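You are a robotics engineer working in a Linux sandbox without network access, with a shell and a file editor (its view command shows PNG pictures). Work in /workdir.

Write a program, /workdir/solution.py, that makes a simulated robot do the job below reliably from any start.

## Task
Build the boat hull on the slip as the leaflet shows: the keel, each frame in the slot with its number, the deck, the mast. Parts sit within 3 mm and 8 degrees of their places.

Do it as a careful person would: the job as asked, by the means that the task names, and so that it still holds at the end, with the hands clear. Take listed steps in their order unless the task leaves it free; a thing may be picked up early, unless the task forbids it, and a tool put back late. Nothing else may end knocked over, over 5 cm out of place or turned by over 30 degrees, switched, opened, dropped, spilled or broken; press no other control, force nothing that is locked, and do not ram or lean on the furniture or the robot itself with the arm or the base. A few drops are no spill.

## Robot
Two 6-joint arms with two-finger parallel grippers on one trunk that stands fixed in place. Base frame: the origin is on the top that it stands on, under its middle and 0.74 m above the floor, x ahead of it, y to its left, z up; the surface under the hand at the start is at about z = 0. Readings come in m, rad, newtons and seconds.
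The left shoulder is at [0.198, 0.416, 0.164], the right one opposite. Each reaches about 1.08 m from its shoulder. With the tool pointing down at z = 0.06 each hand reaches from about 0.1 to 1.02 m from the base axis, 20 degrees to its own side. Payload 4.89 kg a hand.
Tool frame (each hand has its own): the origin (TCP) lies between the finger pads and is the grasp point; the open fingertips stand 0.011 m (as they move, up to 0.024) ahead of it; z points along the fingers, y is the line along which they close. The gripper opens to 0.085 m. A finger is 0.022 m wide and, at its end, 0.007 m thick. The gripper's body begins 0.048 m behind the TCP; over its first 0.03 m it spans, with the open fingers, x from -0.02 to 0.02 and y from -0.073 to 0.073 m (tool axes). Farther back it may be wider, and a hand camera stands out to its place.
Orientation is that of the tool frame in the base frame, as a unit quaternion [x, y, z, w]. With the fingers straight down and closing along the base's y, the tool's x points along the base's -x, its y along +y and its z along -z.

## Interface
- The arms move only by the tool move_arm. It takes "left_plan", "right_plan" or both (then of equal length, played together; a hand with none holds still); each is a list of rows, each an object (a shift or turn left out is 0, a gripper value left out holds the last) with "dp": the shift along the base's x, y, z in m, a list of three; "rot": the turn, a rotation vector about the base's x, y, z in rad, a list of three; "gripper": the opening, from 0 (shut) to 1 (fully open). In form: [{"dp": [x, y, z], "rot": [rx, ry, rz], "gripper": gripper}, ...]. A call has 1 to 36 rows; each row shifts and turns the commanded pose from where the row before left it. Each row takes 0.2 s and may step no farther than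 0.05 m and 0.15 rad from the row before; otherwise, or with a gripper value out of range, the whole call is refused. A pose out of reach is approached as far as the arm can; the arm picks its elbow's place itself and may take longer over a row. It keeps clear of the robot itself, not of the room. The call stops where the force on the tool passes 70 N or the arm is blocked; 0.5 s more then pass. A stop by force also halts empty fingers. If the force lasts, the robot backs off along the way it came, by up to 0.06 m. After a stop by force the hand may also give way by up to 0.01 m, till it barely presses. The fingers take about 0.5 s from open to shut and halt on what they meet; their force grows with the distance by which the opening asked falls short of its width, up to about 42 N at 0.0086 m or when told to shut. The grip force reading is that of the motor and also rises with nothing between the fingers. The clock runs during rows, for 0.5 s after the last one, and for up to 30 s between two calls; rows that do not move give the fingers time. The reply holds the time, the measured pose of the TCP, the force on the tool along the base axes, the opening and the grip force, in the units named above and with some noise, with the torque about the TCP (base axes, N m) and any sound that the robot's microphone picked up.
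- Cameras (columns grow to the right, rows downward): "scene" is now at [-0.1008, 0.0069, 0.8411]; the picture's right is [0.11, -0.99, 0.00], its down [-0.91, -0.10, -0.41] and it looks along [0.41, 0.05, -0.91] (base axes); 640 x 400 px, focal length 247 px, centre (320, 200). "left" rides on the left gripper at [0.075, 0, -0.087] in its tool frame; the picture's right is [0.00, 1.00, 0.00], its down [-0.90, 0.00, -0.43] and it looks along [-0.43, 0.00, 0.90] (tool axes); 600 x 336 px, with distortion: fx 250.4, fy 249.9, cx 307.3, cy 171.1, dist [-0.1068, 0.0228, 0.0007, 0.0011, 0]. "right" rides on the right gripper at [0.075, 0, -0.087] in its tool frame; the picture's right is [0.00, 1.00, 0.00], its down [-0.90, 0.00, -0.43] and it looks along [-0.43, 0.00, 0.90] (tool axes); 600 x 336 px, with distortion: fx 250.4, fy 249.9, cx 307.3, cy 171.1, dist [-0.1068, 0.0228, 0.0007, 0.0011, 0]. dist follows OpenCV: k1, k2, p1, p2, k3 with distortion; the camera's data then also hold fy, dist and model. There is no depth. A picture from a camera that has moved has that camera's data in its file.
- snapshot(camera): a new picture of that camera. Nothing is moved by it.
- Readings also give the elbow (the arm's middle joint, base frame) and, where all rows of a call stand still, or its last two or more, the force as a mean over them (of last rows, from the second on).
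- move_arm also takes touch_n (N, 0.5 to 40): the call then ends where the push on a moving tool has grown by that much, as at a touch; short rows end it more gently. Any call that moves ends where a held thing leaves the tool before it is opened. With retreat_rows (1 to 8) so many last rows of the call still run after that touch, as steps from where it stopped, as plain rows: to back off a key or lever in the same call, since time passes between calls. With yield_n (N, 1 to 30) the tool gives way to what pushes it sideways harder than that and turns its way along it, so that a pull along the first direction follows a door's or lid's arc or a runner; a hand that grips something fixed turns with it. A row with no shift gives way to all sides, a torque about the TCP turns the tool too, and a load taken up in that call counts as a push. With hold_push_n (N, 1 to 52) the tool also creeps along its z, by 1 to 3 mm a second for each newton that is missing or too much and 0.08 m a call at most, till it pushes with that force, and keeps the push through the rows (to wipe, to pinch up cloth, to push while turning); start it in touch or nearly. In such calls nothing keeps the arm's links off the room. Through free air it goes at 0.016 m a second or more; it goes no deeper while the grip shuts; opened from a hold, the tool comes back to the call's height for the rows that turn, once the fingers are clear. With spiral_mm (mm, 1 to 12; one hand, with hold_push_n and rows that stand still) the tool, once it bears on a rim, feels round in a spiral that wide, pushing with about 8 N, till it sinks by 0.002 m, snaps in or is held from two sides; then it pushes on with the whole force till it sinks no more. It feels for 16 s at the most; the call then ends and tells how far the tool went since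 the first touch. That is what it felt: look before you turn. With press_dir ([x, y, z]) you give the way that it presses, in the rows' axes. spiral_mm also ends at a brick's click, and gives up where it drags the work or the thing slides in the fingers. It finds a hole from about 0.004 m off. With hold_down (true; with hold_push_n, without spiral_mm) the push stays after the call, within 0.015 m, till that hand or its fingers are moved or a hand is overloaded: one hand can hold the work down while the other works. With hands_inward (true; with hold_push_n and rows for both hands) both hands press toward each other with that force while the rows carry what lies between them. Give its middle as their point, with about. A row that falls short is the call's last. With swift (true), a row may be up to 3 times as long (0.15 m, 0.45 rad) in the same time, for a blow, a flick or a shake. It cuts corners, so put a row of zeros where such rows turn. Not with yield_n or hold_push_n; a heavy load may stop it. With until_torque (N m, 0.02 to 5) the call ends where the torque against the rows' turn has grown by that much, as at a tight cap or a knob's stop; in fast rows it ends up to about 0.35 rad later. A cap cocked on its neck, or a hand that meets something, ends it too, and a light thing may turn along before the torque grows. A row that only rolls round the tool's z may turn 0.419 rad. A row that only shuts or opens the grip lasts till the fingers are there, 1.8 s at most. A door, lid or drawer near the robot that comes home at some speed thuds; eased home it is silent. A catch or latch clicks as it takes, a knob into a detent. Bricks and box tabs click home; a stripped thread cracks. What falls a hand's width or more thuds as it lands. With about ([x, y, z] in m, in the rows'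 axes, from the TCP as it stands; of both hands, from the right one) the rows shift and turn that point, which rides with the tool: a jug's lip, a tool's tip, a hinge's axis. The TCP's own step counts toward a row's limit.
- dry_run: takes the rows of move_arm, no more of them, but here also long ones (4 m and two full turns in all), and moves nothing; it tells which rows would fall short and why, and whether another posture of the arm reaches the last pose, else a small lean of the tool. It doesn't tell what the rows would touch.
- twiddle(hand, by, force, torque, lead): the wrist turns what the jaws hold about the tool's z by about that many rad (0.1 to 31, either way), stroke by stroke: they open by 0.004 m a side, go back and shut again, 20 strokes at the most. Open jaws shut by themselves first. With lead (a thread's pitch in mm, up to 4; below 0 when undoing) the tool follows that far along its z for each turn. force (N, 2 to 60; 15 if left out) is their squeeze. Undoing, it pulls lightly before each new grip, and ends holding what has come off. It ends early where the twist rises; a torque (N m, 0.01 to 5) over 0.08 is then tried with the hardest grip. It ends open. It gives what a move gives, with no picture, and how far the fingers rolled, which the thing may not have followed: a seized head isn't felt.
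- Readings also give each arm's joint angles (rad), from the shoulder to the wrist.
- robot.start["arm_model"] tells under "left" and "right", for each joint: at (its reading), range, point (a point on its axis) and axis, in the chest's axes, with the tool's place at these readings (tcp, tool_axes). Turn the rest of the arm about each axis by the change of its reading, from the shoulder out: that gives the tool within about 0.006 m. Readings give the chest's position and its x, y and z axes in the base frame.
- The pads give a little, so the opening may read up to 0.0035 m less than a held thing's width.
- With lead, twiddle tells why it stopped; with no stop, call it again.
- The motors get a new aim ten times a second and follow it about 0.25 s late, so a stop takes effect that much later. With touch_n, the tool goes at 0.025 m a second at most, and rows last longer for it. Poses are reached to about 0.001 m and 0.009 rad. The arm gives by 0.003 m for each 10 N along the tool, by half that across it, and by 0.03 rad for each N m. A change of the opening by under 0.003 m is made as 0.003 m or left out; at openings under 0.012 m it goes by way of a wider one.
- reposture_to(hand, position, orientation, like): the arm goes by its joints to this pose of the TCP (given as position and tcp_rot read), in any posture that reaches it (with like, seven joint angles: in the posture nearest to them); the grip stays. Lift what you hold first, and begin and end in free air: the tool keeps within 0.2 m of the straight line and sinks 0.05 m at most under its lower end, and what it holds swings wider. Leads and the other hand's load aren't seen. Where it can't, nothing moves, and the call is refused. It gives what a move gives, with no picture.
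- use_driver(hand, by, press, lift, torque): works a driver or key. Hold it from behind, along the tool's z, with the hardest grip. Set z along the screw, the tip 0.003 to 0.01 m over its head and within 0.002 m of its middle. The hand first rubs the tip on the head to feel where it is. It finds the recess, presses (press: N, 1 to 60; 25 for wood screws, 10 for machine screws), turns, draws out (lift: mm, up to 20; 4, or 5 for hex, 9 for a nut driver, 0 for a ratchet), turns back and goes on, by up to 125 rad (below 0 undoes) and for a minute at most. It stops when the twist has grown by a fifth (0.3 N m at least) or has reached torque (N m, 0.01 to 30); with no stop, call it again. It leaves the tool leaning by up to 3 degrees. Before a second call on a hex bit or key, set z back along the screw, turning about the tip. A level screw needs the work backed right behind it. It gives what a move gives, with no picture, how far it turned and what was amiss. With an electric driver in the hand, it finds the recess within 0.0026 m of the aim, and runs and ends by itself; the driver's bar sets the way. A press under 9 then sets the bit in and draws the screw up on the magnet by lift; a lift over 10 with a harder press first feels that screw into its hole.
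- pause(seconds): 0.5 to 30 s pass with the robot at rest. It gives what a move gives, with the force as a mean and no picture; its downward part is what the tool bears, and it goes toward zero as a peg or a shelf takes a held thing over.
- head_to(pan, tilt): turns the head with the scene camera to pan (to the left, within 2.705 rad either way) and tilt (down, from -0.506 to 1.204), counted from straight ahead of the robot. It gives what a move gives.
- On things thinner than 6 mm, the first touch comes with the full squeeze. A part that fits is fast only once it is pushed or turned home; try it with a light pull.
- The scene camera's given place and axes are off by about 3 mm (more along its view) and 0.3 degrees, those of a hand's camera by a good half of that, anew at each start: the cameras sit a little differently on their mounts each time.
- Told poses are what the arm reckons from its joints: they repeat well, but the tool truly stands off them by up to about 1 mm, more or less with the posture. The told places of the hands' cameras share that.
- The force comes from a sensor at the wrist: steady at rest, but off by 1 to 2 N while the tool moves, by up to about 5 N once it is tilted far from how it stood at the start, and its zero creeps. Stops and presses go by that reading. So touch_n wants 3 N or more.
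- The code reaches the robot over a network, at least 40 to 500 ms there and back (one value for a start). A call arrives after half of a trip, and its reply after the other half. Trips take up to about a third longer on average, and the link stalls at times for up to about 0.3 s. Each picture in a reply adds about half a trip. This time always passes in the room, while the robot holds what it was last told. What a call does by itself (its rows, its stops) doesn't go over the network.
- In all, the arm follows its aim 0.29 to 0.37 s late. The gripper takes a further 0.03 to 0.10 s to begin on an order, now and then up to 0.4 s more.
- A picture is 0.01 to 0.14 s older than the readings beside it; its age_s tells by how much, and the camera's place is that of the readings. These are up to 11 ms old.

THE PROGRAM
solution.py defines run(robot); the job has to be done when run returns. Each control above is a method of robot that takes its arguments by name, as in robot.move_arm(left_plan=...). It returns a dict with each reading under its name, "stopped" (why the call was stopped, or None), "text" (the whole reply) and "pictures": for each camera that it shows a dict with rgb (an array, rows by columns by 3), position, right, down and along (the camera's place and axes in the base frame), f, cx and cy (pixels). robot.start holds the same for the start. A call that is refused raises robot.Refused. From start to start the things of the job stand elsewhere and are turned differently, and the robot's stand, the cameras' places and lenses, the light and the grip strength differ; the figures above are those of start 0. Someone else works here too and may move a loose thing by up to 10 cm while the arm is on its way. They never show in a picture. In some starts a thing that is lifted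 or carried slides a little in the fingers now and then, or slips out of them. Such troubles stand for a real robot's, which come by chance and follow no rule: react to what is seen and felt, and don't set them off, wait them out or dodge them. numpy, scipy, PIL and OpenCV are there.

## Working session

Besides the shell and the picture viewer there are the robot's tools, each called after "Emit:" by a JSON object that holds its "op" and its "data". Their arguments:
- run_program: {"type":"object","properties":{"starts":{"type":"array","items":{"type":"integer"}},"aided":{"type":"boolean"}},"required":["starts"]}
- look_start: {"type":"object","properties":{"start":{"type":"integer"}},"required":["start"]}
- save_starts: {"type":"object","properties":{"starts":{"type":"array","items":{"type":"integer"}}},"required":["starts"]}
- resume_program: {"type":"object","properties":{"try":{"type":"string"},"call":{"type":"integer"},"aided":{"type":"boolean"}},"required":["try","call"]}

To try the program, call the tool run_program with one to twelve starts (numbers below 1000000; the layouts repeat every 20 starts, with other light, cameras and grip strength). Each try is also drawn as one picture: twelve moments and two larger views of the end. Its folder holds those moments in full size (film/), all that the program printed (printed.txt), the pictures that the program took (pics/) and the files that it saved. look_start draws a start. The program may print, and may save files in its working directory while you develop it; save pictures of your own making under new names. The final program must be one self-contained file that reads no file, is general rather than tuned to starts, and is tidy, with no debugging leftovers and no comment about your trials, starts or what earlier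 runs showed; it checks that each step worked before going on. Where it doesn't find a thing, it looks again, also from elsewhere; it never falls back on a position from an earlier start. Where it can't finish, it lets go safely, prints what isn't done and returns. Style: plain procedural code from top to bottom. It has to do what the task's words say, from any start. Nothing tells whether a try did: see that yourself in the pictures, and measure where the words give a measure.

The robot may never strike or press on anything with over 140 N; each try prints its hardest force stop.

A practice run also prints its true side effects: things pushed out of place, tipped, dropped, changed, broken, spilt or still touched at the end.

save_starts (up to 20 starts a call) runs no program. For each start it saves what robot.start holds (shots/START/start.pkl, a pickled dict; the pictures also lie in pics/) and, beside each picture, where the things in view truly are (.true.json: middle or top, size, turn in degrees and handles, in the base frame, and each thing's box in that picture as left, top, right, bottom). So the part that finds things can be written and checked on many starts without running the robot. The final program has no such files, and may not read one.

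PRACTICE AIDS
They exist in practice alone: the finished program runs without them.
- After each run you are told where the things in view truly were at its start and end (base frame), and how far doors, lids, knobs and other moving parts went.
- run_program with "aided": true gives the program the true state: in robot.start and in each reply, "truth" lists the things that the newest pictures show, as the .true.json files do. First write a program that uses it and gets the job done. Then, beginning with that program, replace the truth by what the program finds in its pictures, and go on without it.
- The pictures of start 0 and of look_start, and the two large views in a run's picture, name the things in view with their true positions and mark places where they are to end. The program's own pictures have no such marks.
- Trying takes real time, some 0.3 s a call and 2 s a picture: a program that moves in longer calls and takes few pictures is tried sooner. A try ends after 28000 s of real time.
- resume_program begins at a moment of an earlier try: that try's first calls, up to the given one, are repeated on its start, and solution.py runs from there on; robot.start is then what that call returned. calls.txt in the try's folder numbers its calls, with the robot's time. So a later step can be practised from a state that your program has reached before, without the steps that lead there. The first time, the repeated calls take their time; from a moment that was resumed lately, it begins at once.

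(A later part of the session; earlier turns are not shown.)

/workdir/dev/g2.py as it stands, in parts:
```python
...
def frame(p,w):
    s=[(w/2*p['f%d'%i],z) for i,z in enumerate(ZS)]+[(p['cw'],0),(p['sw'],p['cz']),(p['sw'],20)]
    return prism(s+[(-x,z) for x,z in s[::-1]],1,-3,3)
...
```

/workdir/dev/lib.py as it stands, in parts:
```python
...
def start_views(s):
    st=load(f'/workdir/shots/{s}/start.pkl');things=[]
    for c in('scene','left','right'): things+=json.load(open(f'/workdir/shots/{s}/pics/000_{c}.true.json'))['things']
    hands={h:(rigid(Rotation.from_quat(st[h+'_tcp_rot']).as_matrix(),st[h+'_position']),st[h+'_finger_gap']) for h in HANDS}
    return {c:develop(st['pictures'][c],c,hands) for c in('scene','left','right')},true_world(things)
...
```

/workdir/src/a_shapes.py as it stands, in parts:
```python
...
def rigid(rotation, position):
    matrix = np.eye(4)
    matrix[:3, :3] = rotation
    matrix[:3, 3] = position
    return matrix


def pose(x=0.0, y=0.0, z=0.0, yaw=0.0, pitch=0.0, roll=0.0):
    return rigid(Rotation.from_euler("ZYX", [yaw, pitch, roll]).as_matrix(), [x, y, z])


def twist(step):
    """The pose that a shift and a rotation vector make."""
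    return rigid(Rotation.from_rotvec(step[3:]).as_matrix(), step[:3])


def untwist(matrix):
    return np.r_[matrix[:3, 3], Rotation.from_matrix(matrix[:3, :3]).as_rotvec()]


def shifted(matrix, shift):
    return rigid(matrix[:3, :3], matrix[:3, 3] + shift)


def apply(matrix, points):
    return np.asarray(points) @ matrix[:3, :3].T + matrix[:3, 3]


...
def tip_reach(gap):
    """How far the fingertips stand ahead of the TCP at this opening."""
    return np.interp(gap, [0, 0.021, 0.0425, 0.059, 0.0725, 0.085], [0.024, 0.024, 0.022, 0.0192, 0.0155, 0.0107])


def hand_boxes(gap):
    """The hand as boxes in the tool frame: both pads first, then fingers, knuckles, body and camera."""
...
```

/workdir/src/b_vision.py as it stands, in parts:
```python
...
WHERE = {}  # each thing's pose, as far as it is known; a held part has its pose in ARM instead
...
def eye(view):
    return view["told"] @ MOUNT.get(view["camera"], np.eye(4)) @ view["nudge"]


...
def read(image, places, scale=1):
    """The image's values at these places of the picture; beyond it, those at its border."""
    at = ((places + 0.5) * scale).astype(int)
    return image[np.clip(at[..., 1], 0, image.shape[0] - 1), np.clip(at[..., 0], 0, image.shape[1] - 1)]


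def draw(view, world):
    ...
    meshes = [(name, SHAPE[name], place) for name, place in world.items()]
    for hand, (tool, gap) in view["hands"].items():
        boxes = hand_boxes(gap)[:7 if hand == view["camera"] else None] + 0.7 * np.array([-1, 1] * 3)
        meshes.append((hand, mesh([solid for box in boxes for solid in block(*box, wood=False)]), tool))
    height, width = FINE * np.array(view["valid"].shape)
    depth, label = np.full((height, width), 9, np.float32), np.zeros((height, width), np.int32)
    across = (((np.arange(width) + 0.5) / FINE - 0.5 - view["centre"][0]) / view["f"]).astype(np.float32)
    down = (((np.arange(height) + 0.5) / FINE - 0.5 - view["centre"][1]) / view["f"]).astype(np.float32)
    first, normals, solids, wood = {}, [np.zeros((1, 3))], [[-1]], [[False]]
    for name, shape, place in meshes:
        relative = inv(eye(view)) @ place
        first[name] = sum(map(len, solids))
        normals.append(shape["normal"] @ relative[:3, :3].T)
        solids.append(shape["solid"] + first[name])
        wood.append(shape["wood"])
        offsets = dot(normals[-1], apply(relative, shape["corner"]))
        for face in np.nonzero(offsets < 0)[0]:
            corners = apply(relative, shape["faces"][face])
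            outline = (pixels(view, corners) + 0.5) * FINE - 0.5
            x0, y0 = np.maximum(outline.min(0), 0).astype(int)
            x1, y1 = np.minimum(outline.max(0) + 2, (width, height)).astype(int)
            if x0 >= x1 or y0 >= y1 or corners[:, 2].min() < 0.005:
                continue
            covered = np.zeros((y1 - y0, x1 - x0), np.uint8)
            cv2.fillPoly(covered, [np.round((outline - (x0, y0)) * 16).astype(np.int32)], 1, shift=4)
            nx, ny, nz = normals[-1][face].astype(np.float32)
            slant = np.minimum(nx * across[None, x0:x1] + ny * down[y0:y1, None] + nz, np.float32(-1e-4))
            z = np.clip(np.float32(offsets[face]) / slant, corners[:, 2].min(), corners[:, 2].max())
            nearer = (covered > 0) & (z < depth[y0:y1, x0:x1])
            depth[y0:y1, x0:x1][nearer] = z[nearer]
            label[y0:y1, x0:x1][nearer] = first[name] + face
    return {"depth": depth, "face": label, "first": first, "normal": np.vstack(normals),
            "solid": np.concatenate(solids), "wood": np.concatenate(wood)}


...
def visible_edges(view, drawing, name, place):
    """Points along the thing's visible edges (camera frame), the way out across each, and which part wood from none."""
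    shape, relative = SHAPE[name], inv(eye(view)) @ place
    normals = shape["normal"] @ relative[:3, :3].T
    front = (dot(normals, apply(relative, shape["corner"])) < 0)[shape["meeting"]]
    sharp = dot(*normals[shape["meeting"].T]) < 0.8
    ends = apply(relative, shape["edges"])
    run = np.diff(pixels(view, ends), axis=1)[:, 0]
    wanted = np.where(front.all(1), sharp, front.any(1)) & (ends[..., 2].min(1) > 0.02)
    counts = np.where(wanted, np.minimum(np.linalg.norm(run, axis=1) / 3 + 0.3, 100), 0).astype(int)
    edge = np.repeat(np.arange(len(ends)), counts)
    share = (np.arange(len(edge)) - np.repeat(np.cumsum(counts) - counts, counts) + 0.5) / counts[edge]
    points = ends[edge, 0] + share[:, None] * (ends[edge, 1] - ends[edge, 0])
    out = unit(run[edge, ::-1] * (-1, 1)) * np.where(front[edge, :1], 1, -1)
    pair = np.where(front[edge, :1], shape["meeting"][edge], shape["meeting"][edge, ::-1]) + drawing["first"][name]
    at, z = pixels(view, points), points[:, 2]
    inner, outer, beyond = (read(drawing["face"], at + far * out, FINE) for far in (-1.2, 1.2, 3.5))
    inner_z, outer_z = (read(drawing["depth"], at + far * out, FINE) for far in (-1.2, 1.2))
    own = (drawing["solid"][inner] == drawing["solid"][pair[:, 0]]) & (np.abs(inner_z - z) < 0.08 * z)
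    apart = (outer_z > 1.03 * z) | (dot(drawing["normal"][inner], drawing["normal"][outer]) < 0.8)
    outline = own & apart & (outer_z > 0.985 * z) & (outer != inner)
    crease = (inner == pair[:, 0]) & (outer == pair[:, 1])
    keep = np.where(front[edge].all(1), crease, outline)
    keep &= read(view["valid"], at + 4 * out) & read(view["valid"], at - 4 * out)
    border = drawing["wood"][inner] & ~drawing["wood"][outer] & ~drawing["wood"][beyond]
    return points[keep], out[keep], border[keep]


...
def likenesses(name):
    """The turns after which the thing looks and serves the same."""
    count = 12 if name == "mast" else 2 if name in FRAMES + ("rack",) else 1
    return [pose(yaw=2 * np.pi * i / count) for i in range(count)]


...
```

View /workdir/tmp/a.png

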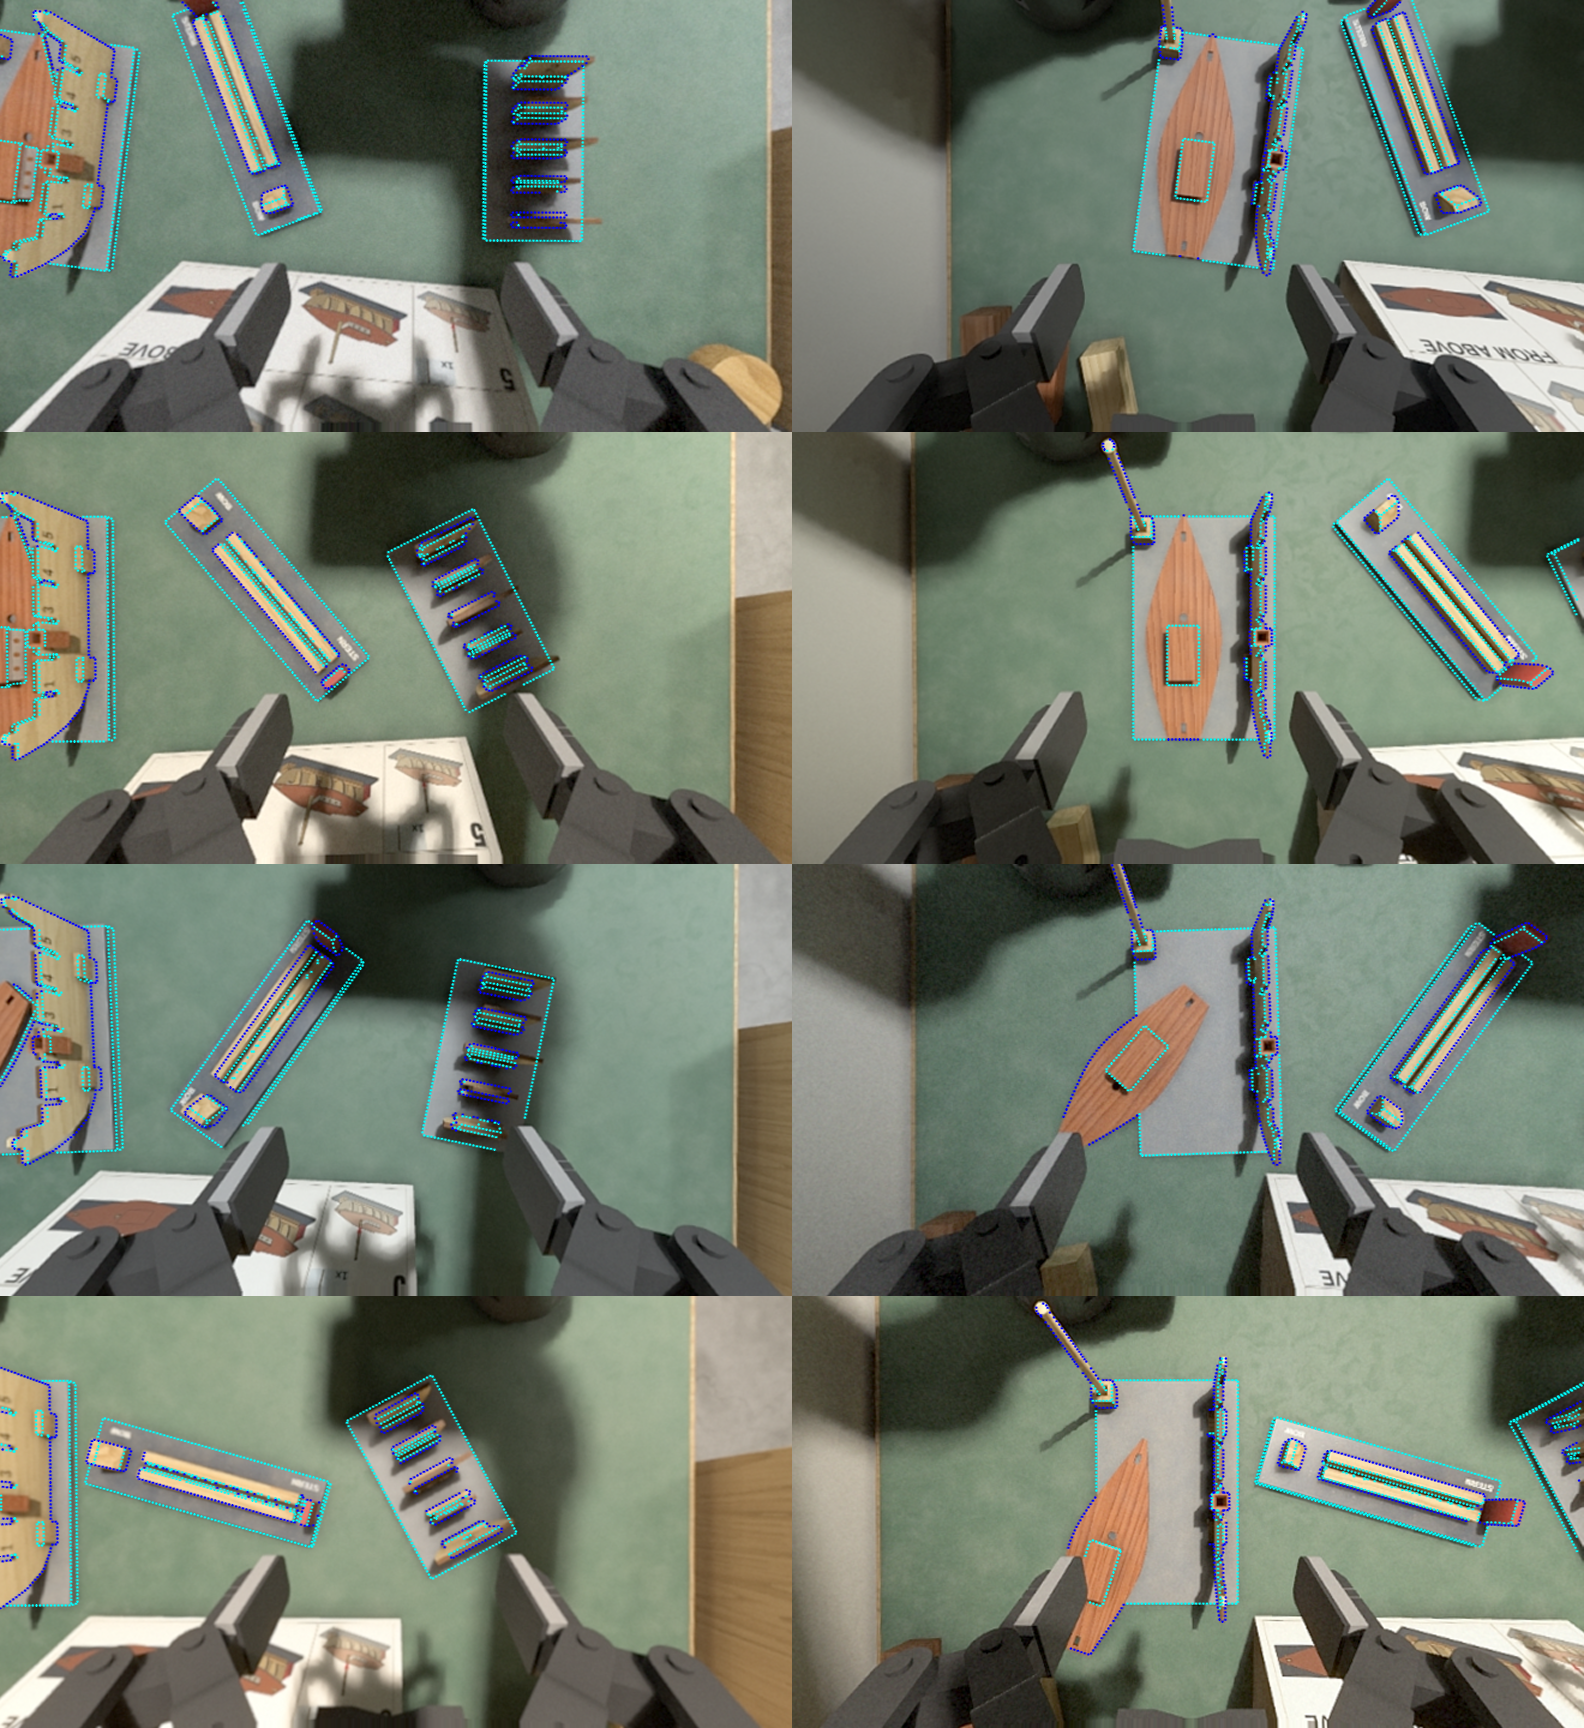

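```bash
cd /workdir/src && python3 - <<'E'
s=open('b_vision.py').read()
s=s.replace("""    first, normals, solids, wood = {}, [np.zeros((1, 3))], [[-1]], [[False]]
""","""    first, normals, levels, solids, wood = {}, [np.zeros((1, 3))], [[9]], [[-1]], [[False]]
""")
s=s.replace("""        offsets = dot(normals[-1], apply(relative, shape["corner"]))
        for face in np.nonzero(offsets < 0)[0]:""","""        levels.append(dot(normals[-1], apply(relative, shape["corner"])))
        for face in np.nonzero(levels[-1] < 0)[0]:""")
s=s.replace("np.float32(offsets[face]) / slant","np.float32(levels[-1][face]) / slant")
s=s.replace(""""normal": np.vstack(normals),
            "solid\"""",""""normal": np.vstack(normals),
            "level": np.concatenate(levels), "solid\"""")
s=s.replace("""    apart = (outer_z > 1.03 * z) | (dot(drawing["normal"][inner], drawing["normal"][outer]) < 0.8)
""","""    apart = np.abs(dot(drawing["normal"][outer], points) - drawing["level"][outer]) > 1.5 * MM
    apart |= dot(drawing["normal"][inner], drawing["normal"][outer]) < 0.8
""")
open('b_vision.py','w').write(s)
E
cat > c_motion.py <<'E'


# ---------------------------------------------------------------- the arms' reach, and what is in their way

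ARM = {hand: {"tool": np.eye(4), "gap": FULL_GAP, "part": None, "hold": None} for hand in HANDS}
ROOM = {"sides": (-0.6, 0.6), "y": np.array([0.0]), "far": np.array([0.8])}  # the free bench, till it is measured
DOWN = pose(pitch=np.pi)
WRIST_BACK, WRIST_ASIDE, WRIST_LINK = 0.242, 0.134, 0.1
UPPER_ARM, FOREARM, SHOULDER_HEIGHT = 0.425, 0.392, 0.164
CAMERA = pose(0.075, 0, -0.087, pitch=-0.443)  # on the tool; it looks along its z


def known_world():
    """Every thing's pose, with the parts that the hands hold."""
    world = dict(WHERE)
    world.update({arm["part"]: arm["tool"] @ arm["hold"] for arm in ARM.values() if arm["part"]})
    return world


def arm_axes(hand, heading):
    """The foot of the arm, the way that it points, and the side to which its shoulder and wrist stand out."""
    ahead = np.array([np.cos(heading), np.sin(heading), 0])
    return np.array([0.06, 0.42 * SIDE[hand], 0]), ahead, SIDE[hand] * np.cross(ahead, UP)


def posture(hand, tool):
    """The tool's pose in the arm's own terms: heading, radius, height, pitch, lean and roll."""
    x, y, _ = apply(tool, (0, 0, -WRIST_BACK)) - arm_axes(hand, 0)[0]
    radius = np.sqrt(max(x * x + y * y - WRIST_ASIDE ** 2, 0))
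    heading = np.arctan2(y, x) + SIDE[hand] * np.arctan2(WRIST_ASIDE, radius)
    turn = (pose(yaw=-heading) @ tool @ DOWN)[:3, :3]
    return np.array([heading, radius, tool[2, 3], np.arctan2(turn[0, 2], turn[2, 2]),
                     np.arcsin(np.clip(-turn[1, 2], -1, 1)), np.arctan2(turn[1, 0], turn[1, 1])])


def tool_at(hand, state):
    foot, ahead, aside = arm_axes(hand, state[0])
    tool = pose(yaw=state[0], pitch=state[3], roll=state[4]) @ pose(yaw=state[5]) @ DOWN
    tool[:3, 3] = foot + state[1] * ahead + WRIST_ASIDE * aside + WRIST_BACK * tool[:3, 2]
    tool[2, 3] = state[2]
    return tool


def links(hand, tool):
    """Points along the upper arm and along the rest of the arm, and the posture; None where it is out of reach."""
    state = posture(hand, tool)
    foot, ahead, aside = arm_axes(hand, state[0])
    wrist = apply(tool, (0, 0, -WRIST_BACK))
    bend = wrist - WRIST_LINK * (np.cos(state[3]) * ahead - np.sin(state[3]) * UP)
    shoulder = foot + SHOULDER_HEIGHT * UP
    out, up = (bend - shoulder) @ ahead, (bend - shoulder) @ UP
    span = np.hypot(out, up)
    if not 0.13 < span < 0.8 or state[1] < 0.03 or abs(state[4]) > 1.2 or abs(state[5]) > 2.95 or abs(state[0]) > 2.8:
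        return None
    slope = np.arctan2(up, out) + np.arccos((UPPER_ARM ** 2 + span ** 2 - FOREARM ** 2) / (2 * UPPER_ARM * span))
    elbow = shoulder + UPPER_ARM * (np.cos(slope) * ahead + np.sin(slope) * UP)
    end = shoulder + out * ahead + up * UP
    rest = np.vstack([np.linspace(elbow, end, 7), np.linspace(end, bend, 3)[1:], np.linspace(bend, wrist, 3)[1:]])
    return np.linspace(shoulder, elbow, 8) + 0.138 * aside, rest, state


def strain(hand, tool):
    """How awkward the pose is for the arm: 0 when easy, infinite when out of reach or into the robot itself."""
    arm = links(hand, tool)
    if arm is None:
        return np.inf
    upper, rest, state = arm
    gripper = apply(tool, [(0, 0, -0.04), (0, 0, -0.11), (0, 0, -0.18), (0.055, 0, -0.1), (0, 0, -WRIST_BACK)])
    own = np.vstack([upper, arm_axes(hand, 0)[0] + np.outer((0.03, 0.1, 0.16), UP)])
    room = min(np.linalg.norm(gripper[:, None] - own, axis=2).min() - 0.1,
               np.linalg.norm(np.vstack([upper, rest, gripper])[:, :2], axis=1).min() - 0.085)
    if room < 0:
        return np.inf
    return 20 * max(0.04 - room, 0) + max(abs(state[5]) - 2.5, 0) + max(abs(state[4]) - 0.8, 0)


def box_corners(boxes):
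    return np.array([corner for box in boxes for corner in itertools.product(box[0:2], box[2:4], box[4:6])])


def hand_cloud(gap):
    """Points on the hand's surface, in the tool frame."""
    grids = [np.meshgrid(*[np.linspace(low, high, 2 + int((high - low) / 9)) for low, high in box.reshape(3, 2)])
             for box in hand_boxes(gap)]
    return np.vstack([np.stack(grid, -1).reshape(-1, 3) for grid in grids]) * MM


def distance_to_boxes(points, boxes):
    low, high = boxes[:, 0::2], boxes[:, 1::2]
    points = points[((points > low.min(0) - 0.03) & (points < high.max(0) + 0.03)).all(1)][:, None]
    outside = np.maximum(low - points, points - high)
    return (np.linalg.norm(np.maximum(outside, 0), axis=2) + np.minimum(outside.max(2), 0)).min(initial=0.03)


def padded_boxes(gap):
    """The hand's boxes in m, with some more room round all but the fingers."""
    boxes = hand_boxes(gap)
    boxes[4:] += np.outer([1.5, 1.5, 3, 5, 5], [-1, 1] * 3)
    return boxes * MM


def obstacles(hand, without=(), other_hand=True):
    """What this hand and its load must keep clear of: a cloud of points, and the other arm's links."""
    other = ARM[OTHER[hand]]
    clouds = [apply(place, SHAPE[name]["cloud"]) for name, place in known_world().items()
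              if name not in without and name != ARM[hand]["part"]]
    arm = links(OTHER[hand], other["tool"]) if other_hand else None
    if other_hand:
        clouds.append(apply(other["tool"], hand_cloud(other["gap"])))
    cloud = np.vstack(clouds + [[(0, 0, -1)]])
    return {"cloud": cloud, "tree": cKDTree(cloud), "arm": arm[1] if arm else np.array([(0, 0, -1)])}


def room_at(points):
    """How far the points are from the bench top, from its sides, and from what stands at its back."""
    x, y, z = points.T
    back = np.minimum(np.interp(y, ROOM["y"], ROOM["far"]) + 0.7 * z, ROOM["far"].max())
    return np.minimum.reduce([z, y - ROOM["sides"][0], ROOM["sides"][1] - y, 0.8 * (back - x)])


def clearance(hand, tool, gap, others, load=None):
    """The least distance, up to 0.03 m, of the hand, its arm and its load (points in the tool frame) from all else."""
    arm = links(hand, tool)
    if arm is None:
        return -1
    boxes = padded_boxes(gap)
    corners = apply(tool, box_corners(boxes))
    near = others["cloud"][others["cloud"][:, 2] > corners[:, 2].min() - 0.03]
    distances = [distance_to_boxes(apply(inv(tool), near), boxes), room_at(corners).min(),
                 room_at(np.vstack(arm[:2])).min() - 0.065,
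                 others["tree"].query(arm[1], distance_upper_bound=0.1)[0].min() - 0.06,
                 np.linalg.norm(arm[1][:, None] - others["arm"], axis=2).min() - 0.125]
    if load is not None:
        points = apply(tool, load)
        distances += [room_at(points).min(), others["tree"].query(points, distance_upper_bound=0.04)[0].min() - 2 * MM,
                      np.linalg.norm(points[:, None] - np.vstack([arm[0], others["arm"]]), axis=2).min() - 0.075]
    return min(distances)


def load_of(hand):
    arm = ARM[hand]
    return apply(arm["hold"], SHAPE[arm["part"]]["cloud"][::3]) if arm["part"] else None


def effort(one, other):
    """The size of a move, in rows at full speed."""
    step = untwist(inv(one) @ other)
    return max(np.linalg.norm(step[:3]) / 0.04, np.linalg.norm(step[3:]) / 0.125)


def path_through(hand, states):
    """Tool poses, about half a row apart, through these postures."""
    path = [tool_at(hand, states[0])]
    for one, other in zip(states, states[1:]):
        count = int(max(2 * effort(tool_at(hand, one), tool_at(hand, other)), 16 * abs(other[5] - one[5]))) + 1
        path += [tool_at(hand, state) for state in np.linspace(one, other, count + 1)[1:]]
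    return path


def ways(hand, start, goal):
    """Paths from start to goal: the direct one, then ones that rise, swing wide, or roll early or late."""
    first, last = posture(hand, start), posture(hand, goal)
    yield path_through(hand, [first, last])
    for rise, bulge, rolled in sorted(itertools.product((0, 0.025, 0.05, 0.09, 0.14, 0.2), (0, 0.07, -0.05), (0.5, 0, 1)),
                                      key=lambda way: way[0] + 0.6 * abs(way[1]) + 0.05 * abs(way[2] - 0.5)):
        up, down = first.copy(), last.copy()
        up[2] = down[2] = max(first[2], last[2]) + rise
        middle = (up + down) / 2 + (0, bulge, 0, 0, 0, (rolled - 0.5) * (last[5] - first[5]))
        yield path_through(hand, [first, up, middle, down, last])


# ---------------------------------------------------------------- moving

def note(reply):
    for hand, arm in ARM.items():
        arm["tool"] = rigid(Rotation.from_quat(reply[hand + "_tcp_rot"]).as_matrix(), reply[hand + "_position"])
        arm["gap"] = max(reply[hand + "_finger_gap"], 0.0)


def rows_along(path):
    return [{"dp": (other[:3, 3] - one[:3, 3]).tolist(), "rot": untwist(other @ inv(one))[3:].tolist()}
            for one, other in zip(path, path[1:])]


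def in_reach(robot, hand, path):
    """Whether the robot itself finds that the hand can follow the path, which begins where the hand is."""
    picked = np.unique(np.linspace(0, len(path) - 1, 20).round().astype(int))
    try:
        text = robot.dry_run(**{hand + "_plan": rows_along([path[index] for index in picked])})["text"]
    except robot.Refused as refusal:
        log("dry refused", refusal)
        return False
    log("dry", hand, np.round(path[-1][:3, 3], 3), text[:200]) if "fall short" in text else None
    return "fall short" not in text


def play(robot, hand, rows, **options):
    """Runs the rows. Returns whether they all ran, and the part in the hand, if any, is still there."""
    arm, stopped = ARM[hand], None
    for begin in range(0, len(rows), 36):
        reply = robot.move_arm(**{hand + "_plan": rows[begin:begin + 36]}, **options)
        note(reply)
        stopped = reply["stopped"]
        if stopped:
            break
    if arm["part"] and (arm["gap"] < 2 * MM or "left the tool" in str(stopped)):
        print("The %s slipped out of the %s hand." % (arm["part"], hand))
        LOST[arm["part"]] = (arm["tool"] @ arm["hold"])[:3, 3]
        arm["part"] = None
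        note(robot.pause(seconds=1))
        return False
    return not stopped


def follow(robot, hand, path, gap=None, speed=1.0, **options):
    """Takes the hand along the path, starting and ending gently."""
    along = np.r_[0, np.cumsum([effort(one, other) + 1e-9 for one, other in zip(path, path[1:])])]
    count = int(along[-1] / speed) + 2 if along[-1] > 0.3 else 1
    pace = np.minimum(np.minimum(np.arange(count), np.arange(count)[::-1]) + 0.5, 1)
    poses = [path[0]]
    for index in np.interp(np.cumsum(pace) / pace.sum() * along[-1], along, np.arange(len(path))):
        before = min(int(index), len(path) - 2)
        poses.append(path[before] @ twist((index - before) * untwist(inv(path[before]) @ path[before + 1])))
    rows = rows_along(poses) + [{}]
    if gap is not None:
        rows[0]["gripper"] = min(gap / FULL_GAP, 1.0)
    return play(robot, hand, rows, **options)


def slide(robot, hand, shift, speed=0.6, **options):
    """Moves the hand in a straight line."""
    tool = ARM[hand]["tool"]
    return follow(robot, hand, [tool, shifted(tool, shift)], speed=speed, **options)


def set_gap(robot, hand, gap):
    return play(robot, hand, [{"gripper": min(gap / FULL_GAP, 1.0)}])


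def travel(robot, hand, goal, gap=None, margin=0.015):
    """Takes the hand to the goal by the first way that is clear. Returns whether it got there."""
    arm, others, load = ARM[hand], obstacles(hand), load_of(hand)
    widest = max(arm["gap"], gap or 0)
    start_room, goal_room = (clearance(hand, tool, widest, others, load) for tool in (arm["tool"], goal))
    refused = 0
    for path in ways(hand, arm["tool"], goal):
        gone = np.r_[0, np.cumsum([0.04 * effort(one, other) for one, other in zip(path, path[1:])])]
        wanted = np.minimum(np.minimum(start_room + 0.15 * gone, goal_room + 0.15 * (gone[-1] - gone)), margin) - 2 * MM
        if all(clearance(hand, path[index], widest, others, load) >= wanted[index]
               for index in RANDOM.permutation(len(path))):
            if in_reach(robot, hand, path):
                return follow(robot, hand, path, gap) and effort(arm["tool"], goal) < 0.25
            refused += 1
            if refused == 4:
                break
    log("no way", hand, np.round(goal[:3, 3], 3), "start room %.3f goal room %.3f" % (start_room, goal_room))
    return False


def park(robot, hand):
    """Takes an empty hand out of the way, high over its own side of the bench."""
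    for x, y, z in ((0.4, 0.36, 0.33), (0.45, 0.25, 0.38)):
        goal = pose(x, y * SIDE[hand], z, pitch=0.3) @ DOWN
        if effort(ARM[hand]["tool"], goal) < 0.25 or travel(robot, hand, goal, FULL_GAP):
            return True
    return False
E
cat > d_grips.py <<'E'


# ---------------------------------------------------------------- ways to hold each part

X, Y, Z = np.eye(3)


def grips_at(contact, closing, approach, width, depth, cost, leans=(0,), spare=18):
    """Grips on two faces width apart (mm) round the contact point, with the fingertips going depth past it.

    The tool comes along approach, leaning about the closing axis, with its camera on either side.
    """
    grips = []
    for lean, side in itertools.product(leans, (1, -1)):
        along = Rotation.from_rotvec(lean * closing).apply(approach)
        axes = np.array([np.cross(side * closing, along), side * closing, along]).T
        place = np.array(contact) * MM + along * (depth * MM - tip_reach(width * MM))
        grips.append({"tool": rigid(axes, place), "width": width * MM, "gap": min((width + spare) * MM, FULL_GAP),
                      "cost": cost + 0.8 * abs(lean)})
    return grips


def edge_grips(contact, closing, width, cost):
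    """Grips across a plate from either of its faces, for a plate that lies."""
    return [grip for side in (1, -1) for depth, extra in ((9, 0), (6, 0.15), (4, 0.3), (2.3, 0.5), (1.2, 0.9))
            for grip in grips_at(contact, closing, side * Y, width, depth, cost + extra, spare=14)
            + grips_at(contact, closing, side * Y, width, depth - 2, cost + extra + 0.3, (-0.3, 0.3), spare=14)]


def keel_grips():
    grips = []
    for x, cost in ((-31, 0), (57, 0.6), (-75, 0.6)):
        grips += grips_at((x, 0, 56), Y, -Z, 6, 30, cost) + grips_at((x, 0, 44), Y, -Z, 6, 12, cost + 0.2, (-0.5, 0.5))
        grips += grips_at((x, 0, 56), Y, -Z, 6, 18, cost + 0.4)
    for x, cost in ((-75, 0.8), (57, 0.9), (-31, 0.8)):
        grips += edge_grips((x, 0, 28), Z, 56, cost)
    return grips


def frame_grips(width):
    half = width / 2
    grips = grips_at((0, 0, 60), Y, -Z, 6, 17, 0.3) + grips_at((0, 0, 52), Y, -Z, 6, 7, 0.4, (-0.4, 0.4))
    for side in (1, -1):
        for x, cost in ((17, 0), (24, 0.1)):
            grips += grips_at((side * x, 0, 60), Y, -Z, 6, 29, cost) if x + 8 < half else []
        grips += grips_at((side * (half - 8), 0, 50), Y, -Z, 6, 10, 0.4, side * np.array([0, 0.4, 0.8, 1.2]))
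        grips += grips_at((side * (half - 4), 0, 52), Y, -Z, 6, 6, 0.7, side * np.array([0.4, 0.8, 1.2]))
        grips += grips_at((side * half, 0, 35), Y, -side * X, 6, 14, 1.2, (0, 0.6, -0.6))
    grips += grips_at((0, 0, 0), Y, Z, 6, 22, 1.4)
    if width <= 80:
        grips += grips_at((0, 0, 50), X, -Z, width, 10, 0.9 + width / 100, (0, -0.35, 0.35, -0.7, 0.7), spare=12)
        grips += edge_grips((0, 0, 47), X, width, 0.4 + width / 100)
    for x in (0, -0.13 * width, 0.13 * width):
        grips += edge_grips((x, 0, 30), Z, 60, 1 + abs(x) / 100)
    return grips


def deck_grips():
    grips = []
    for x, cost in ((-25, 0), (-55, 0.4)):
        grips += grips_at((x, 0, 25), Y, -Z, 40, 18, cost, spare=24) + grips_at((x, 0, 25), Y, -Z, 40, 11, cost + 0.5)
        grips += grips_at((x, 0, 23), Y, -Z, 40, 11, cost + 0.3, (-0.8, -0.4, 0.4, 0.8), spare=24)
    for x, width in ((-105, 70), (62, 70)):
        for side in (1, -1):
            grips += grips_at((x, 0, 2), Y, side * Z, width, 8, 1.5, (0, -0.5, 0.5, -0.9, 0.9))
    for side in (1, -1):
        grips += grips_at((25, side * 45, 2), Z, -side * Y, 4, 20, 1.2, (0, -0.6, 0.6))
    return grips


def mast_grips():
    grips = []
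    for turn in likenesses("mast")[:6]:
        closing = turn[:3, 1]
        grips += grips_at((0, 0, 150), closing, -Z, 8.4, 15, 0, spare=22)
        for z, cost in ((150, 0.2), (115, 0.3), (80, 0.8)):
            grips += grips_at((0, 0, z), closing, -Z, 9, 8, cost, (-0.8, -0.4, 0.4, 0.8), spare=22)
            grips += grips_at((0, 0, z), closing, -Z, 9, -2, cost + 0.5, (-0.9, 0.9), spare=22)
            grips += grips_at((0, 0, z), closing, -Z, 9, 3, cost + 0.2, (-np.pi / 2, np.pi / 2), spare=22)
    return grips


def usable(name, grips):
    """The grips in which nothing but the pads meets the part, the best first."""
    return sorted((grip for grip in grips if distance_to_boxes(apply(inv(grip["tool"]), SHAPE[name]["cloud"]),
                                                               hand_boxes(grip["gap"]) * MM) > MM),
                  key=lambda grip: grip["cost"])


GRIPS = {"keel": keel_grips(), "deck": deck_grips(), "mast": mast_grips()}
GRIPS.update({name: frame_grips(width) for name, width in zip(FRAMES, FRAME_WIDTH)})
GRIPS = {name: usable(name, grips) for name, grips in GRIPS.items()}

# How far above its seat each part first meets something.
ENTRY = {"keel": 0.038, "deck": 0.009, "mast": 0.048, **dict.fromkeys(FRAMES, 0.04)}
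HOVER = 0.025
BACK_OFF = 0.05
RELEASE = 0.009


def seat_of(name, world):
    base, place = SEAT[name]
    return world[base] @ place


def backed(tool, distance=BACK_OFF):
    return tool @ pose(z=-distance)


def cost_to_reach(hand, tool, gaps, others):
    """The strain of closing in on this pose along the fingers; infinite where something is in the way."""
    cost = max(strain(hand, tool), strain(hand, backed(tool)))
    clear = cost < np.inf and all(clearance(hand, tool, gap, others) > 0.4 * MM for gap in gaps) and all(
        clearance(hand, backed(tool, distance), gaps[-1], others) > MM for distance in (0.02, BACK_OFF))
    return cost if clear else np.inf


def ways_to_seat(hand, name, hold, width, others):
    """The turns of the part in its seat with which this hold can put it there, as (cost, turn), the best first."""
    options = []
    for turn in likenesses(name):
        tool = seat_of(name, WHERE) @ turn @ inv(hold)
        above = shifted(tool, (ENTRY[name] + HOVER) * UP)
        if tool[2, 2] < -0.3 and strain(hand, above) < np.inf:
            cost = cost_to_reach(hand, tool, (width + RELEASE,), others) + 0.06 * abs(posture(hand, tool)[5])
            if cost < np.inf and clearance(hand, above, width, others) > 5 * MM:
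                options.append((cost, turn))
    return sorted(options, key=lambda option: option[0])


def second_grips(hand, name, hold, gap, others):
    """The grips by which this hand could take the part from the other's hold, and seat it, as (cost, grip)."""
    giver = apply(inv(hold), hand_cloud(gap))
    options = []
    for index, grip in enumerate(GRIPS[name]):
        cosine = grip["tool"][:3, 2] @ hold[2, :3]
        if grip["tool"][2, 2] < -0.3 and -0.6 < cosine < 0.5 and all(
                distance_to_boxes(apply(inv(backed(grip["tool"], distance)), giver), padded_boxes(grip["gap"])) > 2 * MM
                for distance in (0, 0.025)):
            if (hand, index) not in others:
                others[hand, index] = ways_to_seat(hand, name, inv(grip["tool"]), grip["width"], others)
            options += [(grip["cost"] + cost, grip) for cost, _ in others[hand, index][:1]]
    return sorted(options, key=lambda option: option[0])


def ways_to_take(name):
    """Hands and grips that can take the part where it is and get it to its seat, the best first."""
    others = obstacles("left", (name,), other_hand=False)
    takes = []
    for hand, grip in itertools.product(HANDS, GRIPS[name]):
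        tool = WHERE[name] @ grip["tool"]
        if tool[2, 2] < -0.3:
            cost = grip["cost"] + cost_to_reach(hand, tool, (grip["width"], grip["gap"]), others)
            cost += 0.5 * (1 + tool[2, 2]) - 0.5 * SIDE[hand] * tool[1, 3] + 0.06 * abs(posture(hand, tool)[5])
            takes += [(cost, hand, grip)] if cost < np.inf else []
    takes.sort(key=lambda take: take[0])
    options = []
    for cost, hand, grip in takes[:60]:
        seats = ways_to_seat(hand, name, inv(grip["tool"]), grip["width"], others)
        options += [(cost + seat[0], hand, grip) for seat in seats[:1]]
    for cost, hand, grip in takes[:0 if len(options) > 3 else 24]:
        seconds = second_grips(OTHER[hand], name, inv(grip["tool"]), grip["width"] + 0.014, others)
        options += [(cost + 1.5 + second[0], hand, grip) for second in seconds[:1]]
    log("takes", len(takes), "options", len(options))
    return [option[1:] for option in sorted(options, key=lambda option: option[0])]
E
cat > /workdir/dev/t3.py <<'E'
log=print
exec(open('/workdir/dev/lib.py').read())
print({k:len(v) for k,v in GRIPS.items()})
T=pose(.3,.2,.1,1,.3,.2)@DOWN
for h in HANDS: print(np.abs(tool_at(h,posture(h,T))-T).max())
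st=load('/workdir/shots/0/start.pkl');note(st)
for h in HANDS: print(links(h,ARM[h]['tool'])[1][0],st[h+'_elbow'],posture(h,ARM[h]['tool']),st[h+'_joint angles'])
log=lambda *a:0
for s in range(20):
    V,T=start_views(s)
    ROOM.update(sides=(-0.62,0.7) if s==0 else (-0.72,0.7),y=np.array([0.]),far=np.array([0.75]))
    if 'board' in T:
        for k in ON_BOARD: T.setdefault(k,T['board']@ON_BOARD[k])
    WHERE.clear();WHERE.update(T);out=[];t=time.time()
    for n in PARTS:
        if n in WHERE:
            o=ways_to_take(n)
            if o:
                h,g=o[0];tool=WHERE[n]@g['tool']
                out.append('%s:%s%.1f/%d%s'%(n[-1] if n in FRAMES else n[0],h[0],g['cost'],len(o),'' if ways_to_seat(h,n,inv(g['tool']),g['width'],obstacles(h,(n,),False)) else 'HO'))
            else: out.append(n+' NONE')
        WHERE[n]=seat_of(n,WHERE)
    print(s,' '.join(out),'%.1fs'%(time.time()-t))
E
python3 /workdir/dev/t3.py
```

```text
{'keel': 204, 'deck': 70, 'mast': 300, 'frame 1': 302, 'frame 2': 306, 'frame 3': 236, 'frame 4': 236, 'frame 5': 306}
2.220446049250313e-16
3.3306690738754696e-16
[0.06016375 0.42596536 0.5889581 ] [0.0668, 0.4259, 0.589] [ 1.54335281e+00  4.97464290e-01  3.27100000e-01 -3.60527023e-18
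 -1.22411600e-16 -1.54135281e+00] [-1.543, 0.014, 0.0, 1.607, 1.621, 1.571, -1.543]
[ 0.13436908 -0.37234295  0.57971991] [0.1309, -0.366, 0.58] [ 5.69893354e-01  5.78411705e-01  2.99000000e-01 -1.03110181e-16
 -6.60748702e-17 -5.69893354e-01] [0.571, 0.209, 0.0, 1.459, 1.669, 1.571, 0.571]
0 k:r0.0/44 1:l0.3/37 2:l1.0/23 3:l0.1/39 4:l0.0/47 5:l0.1/38 d:r0.0/29 m:r0.0/60 5.2s
1 k:r0.0/30 1:l0.3/47 2:l0.1/50 3:l0.1/50 4:l0.0/58 5:l0.1/50 d:r0.0/15 m:r0.0/60 6.4s
2 k:r0.0/34 1:l0.3/46 2:l0.1/54 3:l0.1/52 4:l0.0/47 5:l0.1/54 d:r0.0/30 m:r0.0/60 5.8s
3 k:r0.0/31 1:l0.3/52 2:l0.1/52 3:l0.1/49 4:l0.0/60 5:l0.1/52 d:r0.0/28 m:r0.0/60 7.6s
4 k:r0.0/35 1:l0.3/50 2:l0.1/54 3:l0.1/52 4:l0.0/42 5:l0.1/54 d:r0.0/24 m:r0.0/60 6.7s
5 k:l0.0/35 1:l0.3/48 2:l0.1/50 3:l0.1/48 4:l0.0/53 5:l0.1/47 d:r0.0/28 m:r0.0/60 6.8s
6 k:r0.0/38 1:l0.3/48 2:l0.1/50 3:l0.1/50 4:l0.0/60 5:l0.1/52 d:r0.0/25 m:r0.5/60 7.1s
7 k:r0.0/37 1:l0.3/49 2:l0.1/51 3:l0.1/52 4:l0.0/60 5:l0.1/52 d:r0.0/27 m:r0.0/60 7.1s
8 k:r0.0/32 1:l0.3/49 2:l0.1/52 3:l0.1/45 4:l0.0/59 5:l0.1/52 m:r0.0/60 6.5s
9 k:r0.0/36 1:l0.3/47 2:l0.1/47 3:l0.1/49 4:l0.0/51 5:l0.1/50 d:r0.0/20 m:r0.0/60 6.6s
10 k:r0.0/39 1:l0.3/49 2:l0.1/50 3:l0.1/51 4:l0.0/59 5:l0.1/50 d:r0.0/24 m:r0.5/60 7.3s
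11 k:r0.0/33 1:l0.3/52 2:l0.1/54 3:l0.1/52 4:l0.0/42 5:l0.1/49 d:r0.0/34 m:r0.5/60 6.8s
12 k:l0.0/42 1:l0.3/45 2:l0.1/52 3:l0.1/45 4:l0.0/52 5:l0.1/48 d:r0.0/28 m:r0.0/60 6.9s
13 k:r0.0/38 1:l0.3/52 2:l0.1/54 3:l0.1/52 4:l0.0/53 5:l0.1/54 d:r0.0/24 m:r0.0/60 7.2s
14 k:r0.0/33 1:l0.3/47 2:l0.1/51 3:l0.1/51 4:l0.0/59 5:l0.1/52 d:r0.0/40 m:r0.0/60 7.2s
15 k:r0.0/37 1:l0.3/52 2:l0.1/52 3:l0.1/52 4:l0.0/60 5:l0.1/52 d:r0.0/24 4.8s
16 k:l0.0/35 1:l0.3/47 2:l0.1/52 3:l0.1/49 4:l0.0/48 5:l0.1/49 d:r0.0/28 m:r0.0/60 6.8s
17 k:r0.0/41 1:l0.3/51 2:l0.1/51 3:l0.1/52 4:l0.0/60 5:l0.1/52 d:r0.0/24 m:r0.0/60 7.3s
18 k:r0.0/39 1:l0.3/47 2:l0.1/52 3:l0.1/52 4:l0.0/60 5:l0.1/52 d:r0.0/30 m:r0.0/60 7.1s
19 k:r0.0/39 1:l0.3/48 2:l0.1/52 3:l0.1/52 4:l0.0/56 5:l0.1/52 d:r0.0/21 m:r0.0/60 7.4s
```

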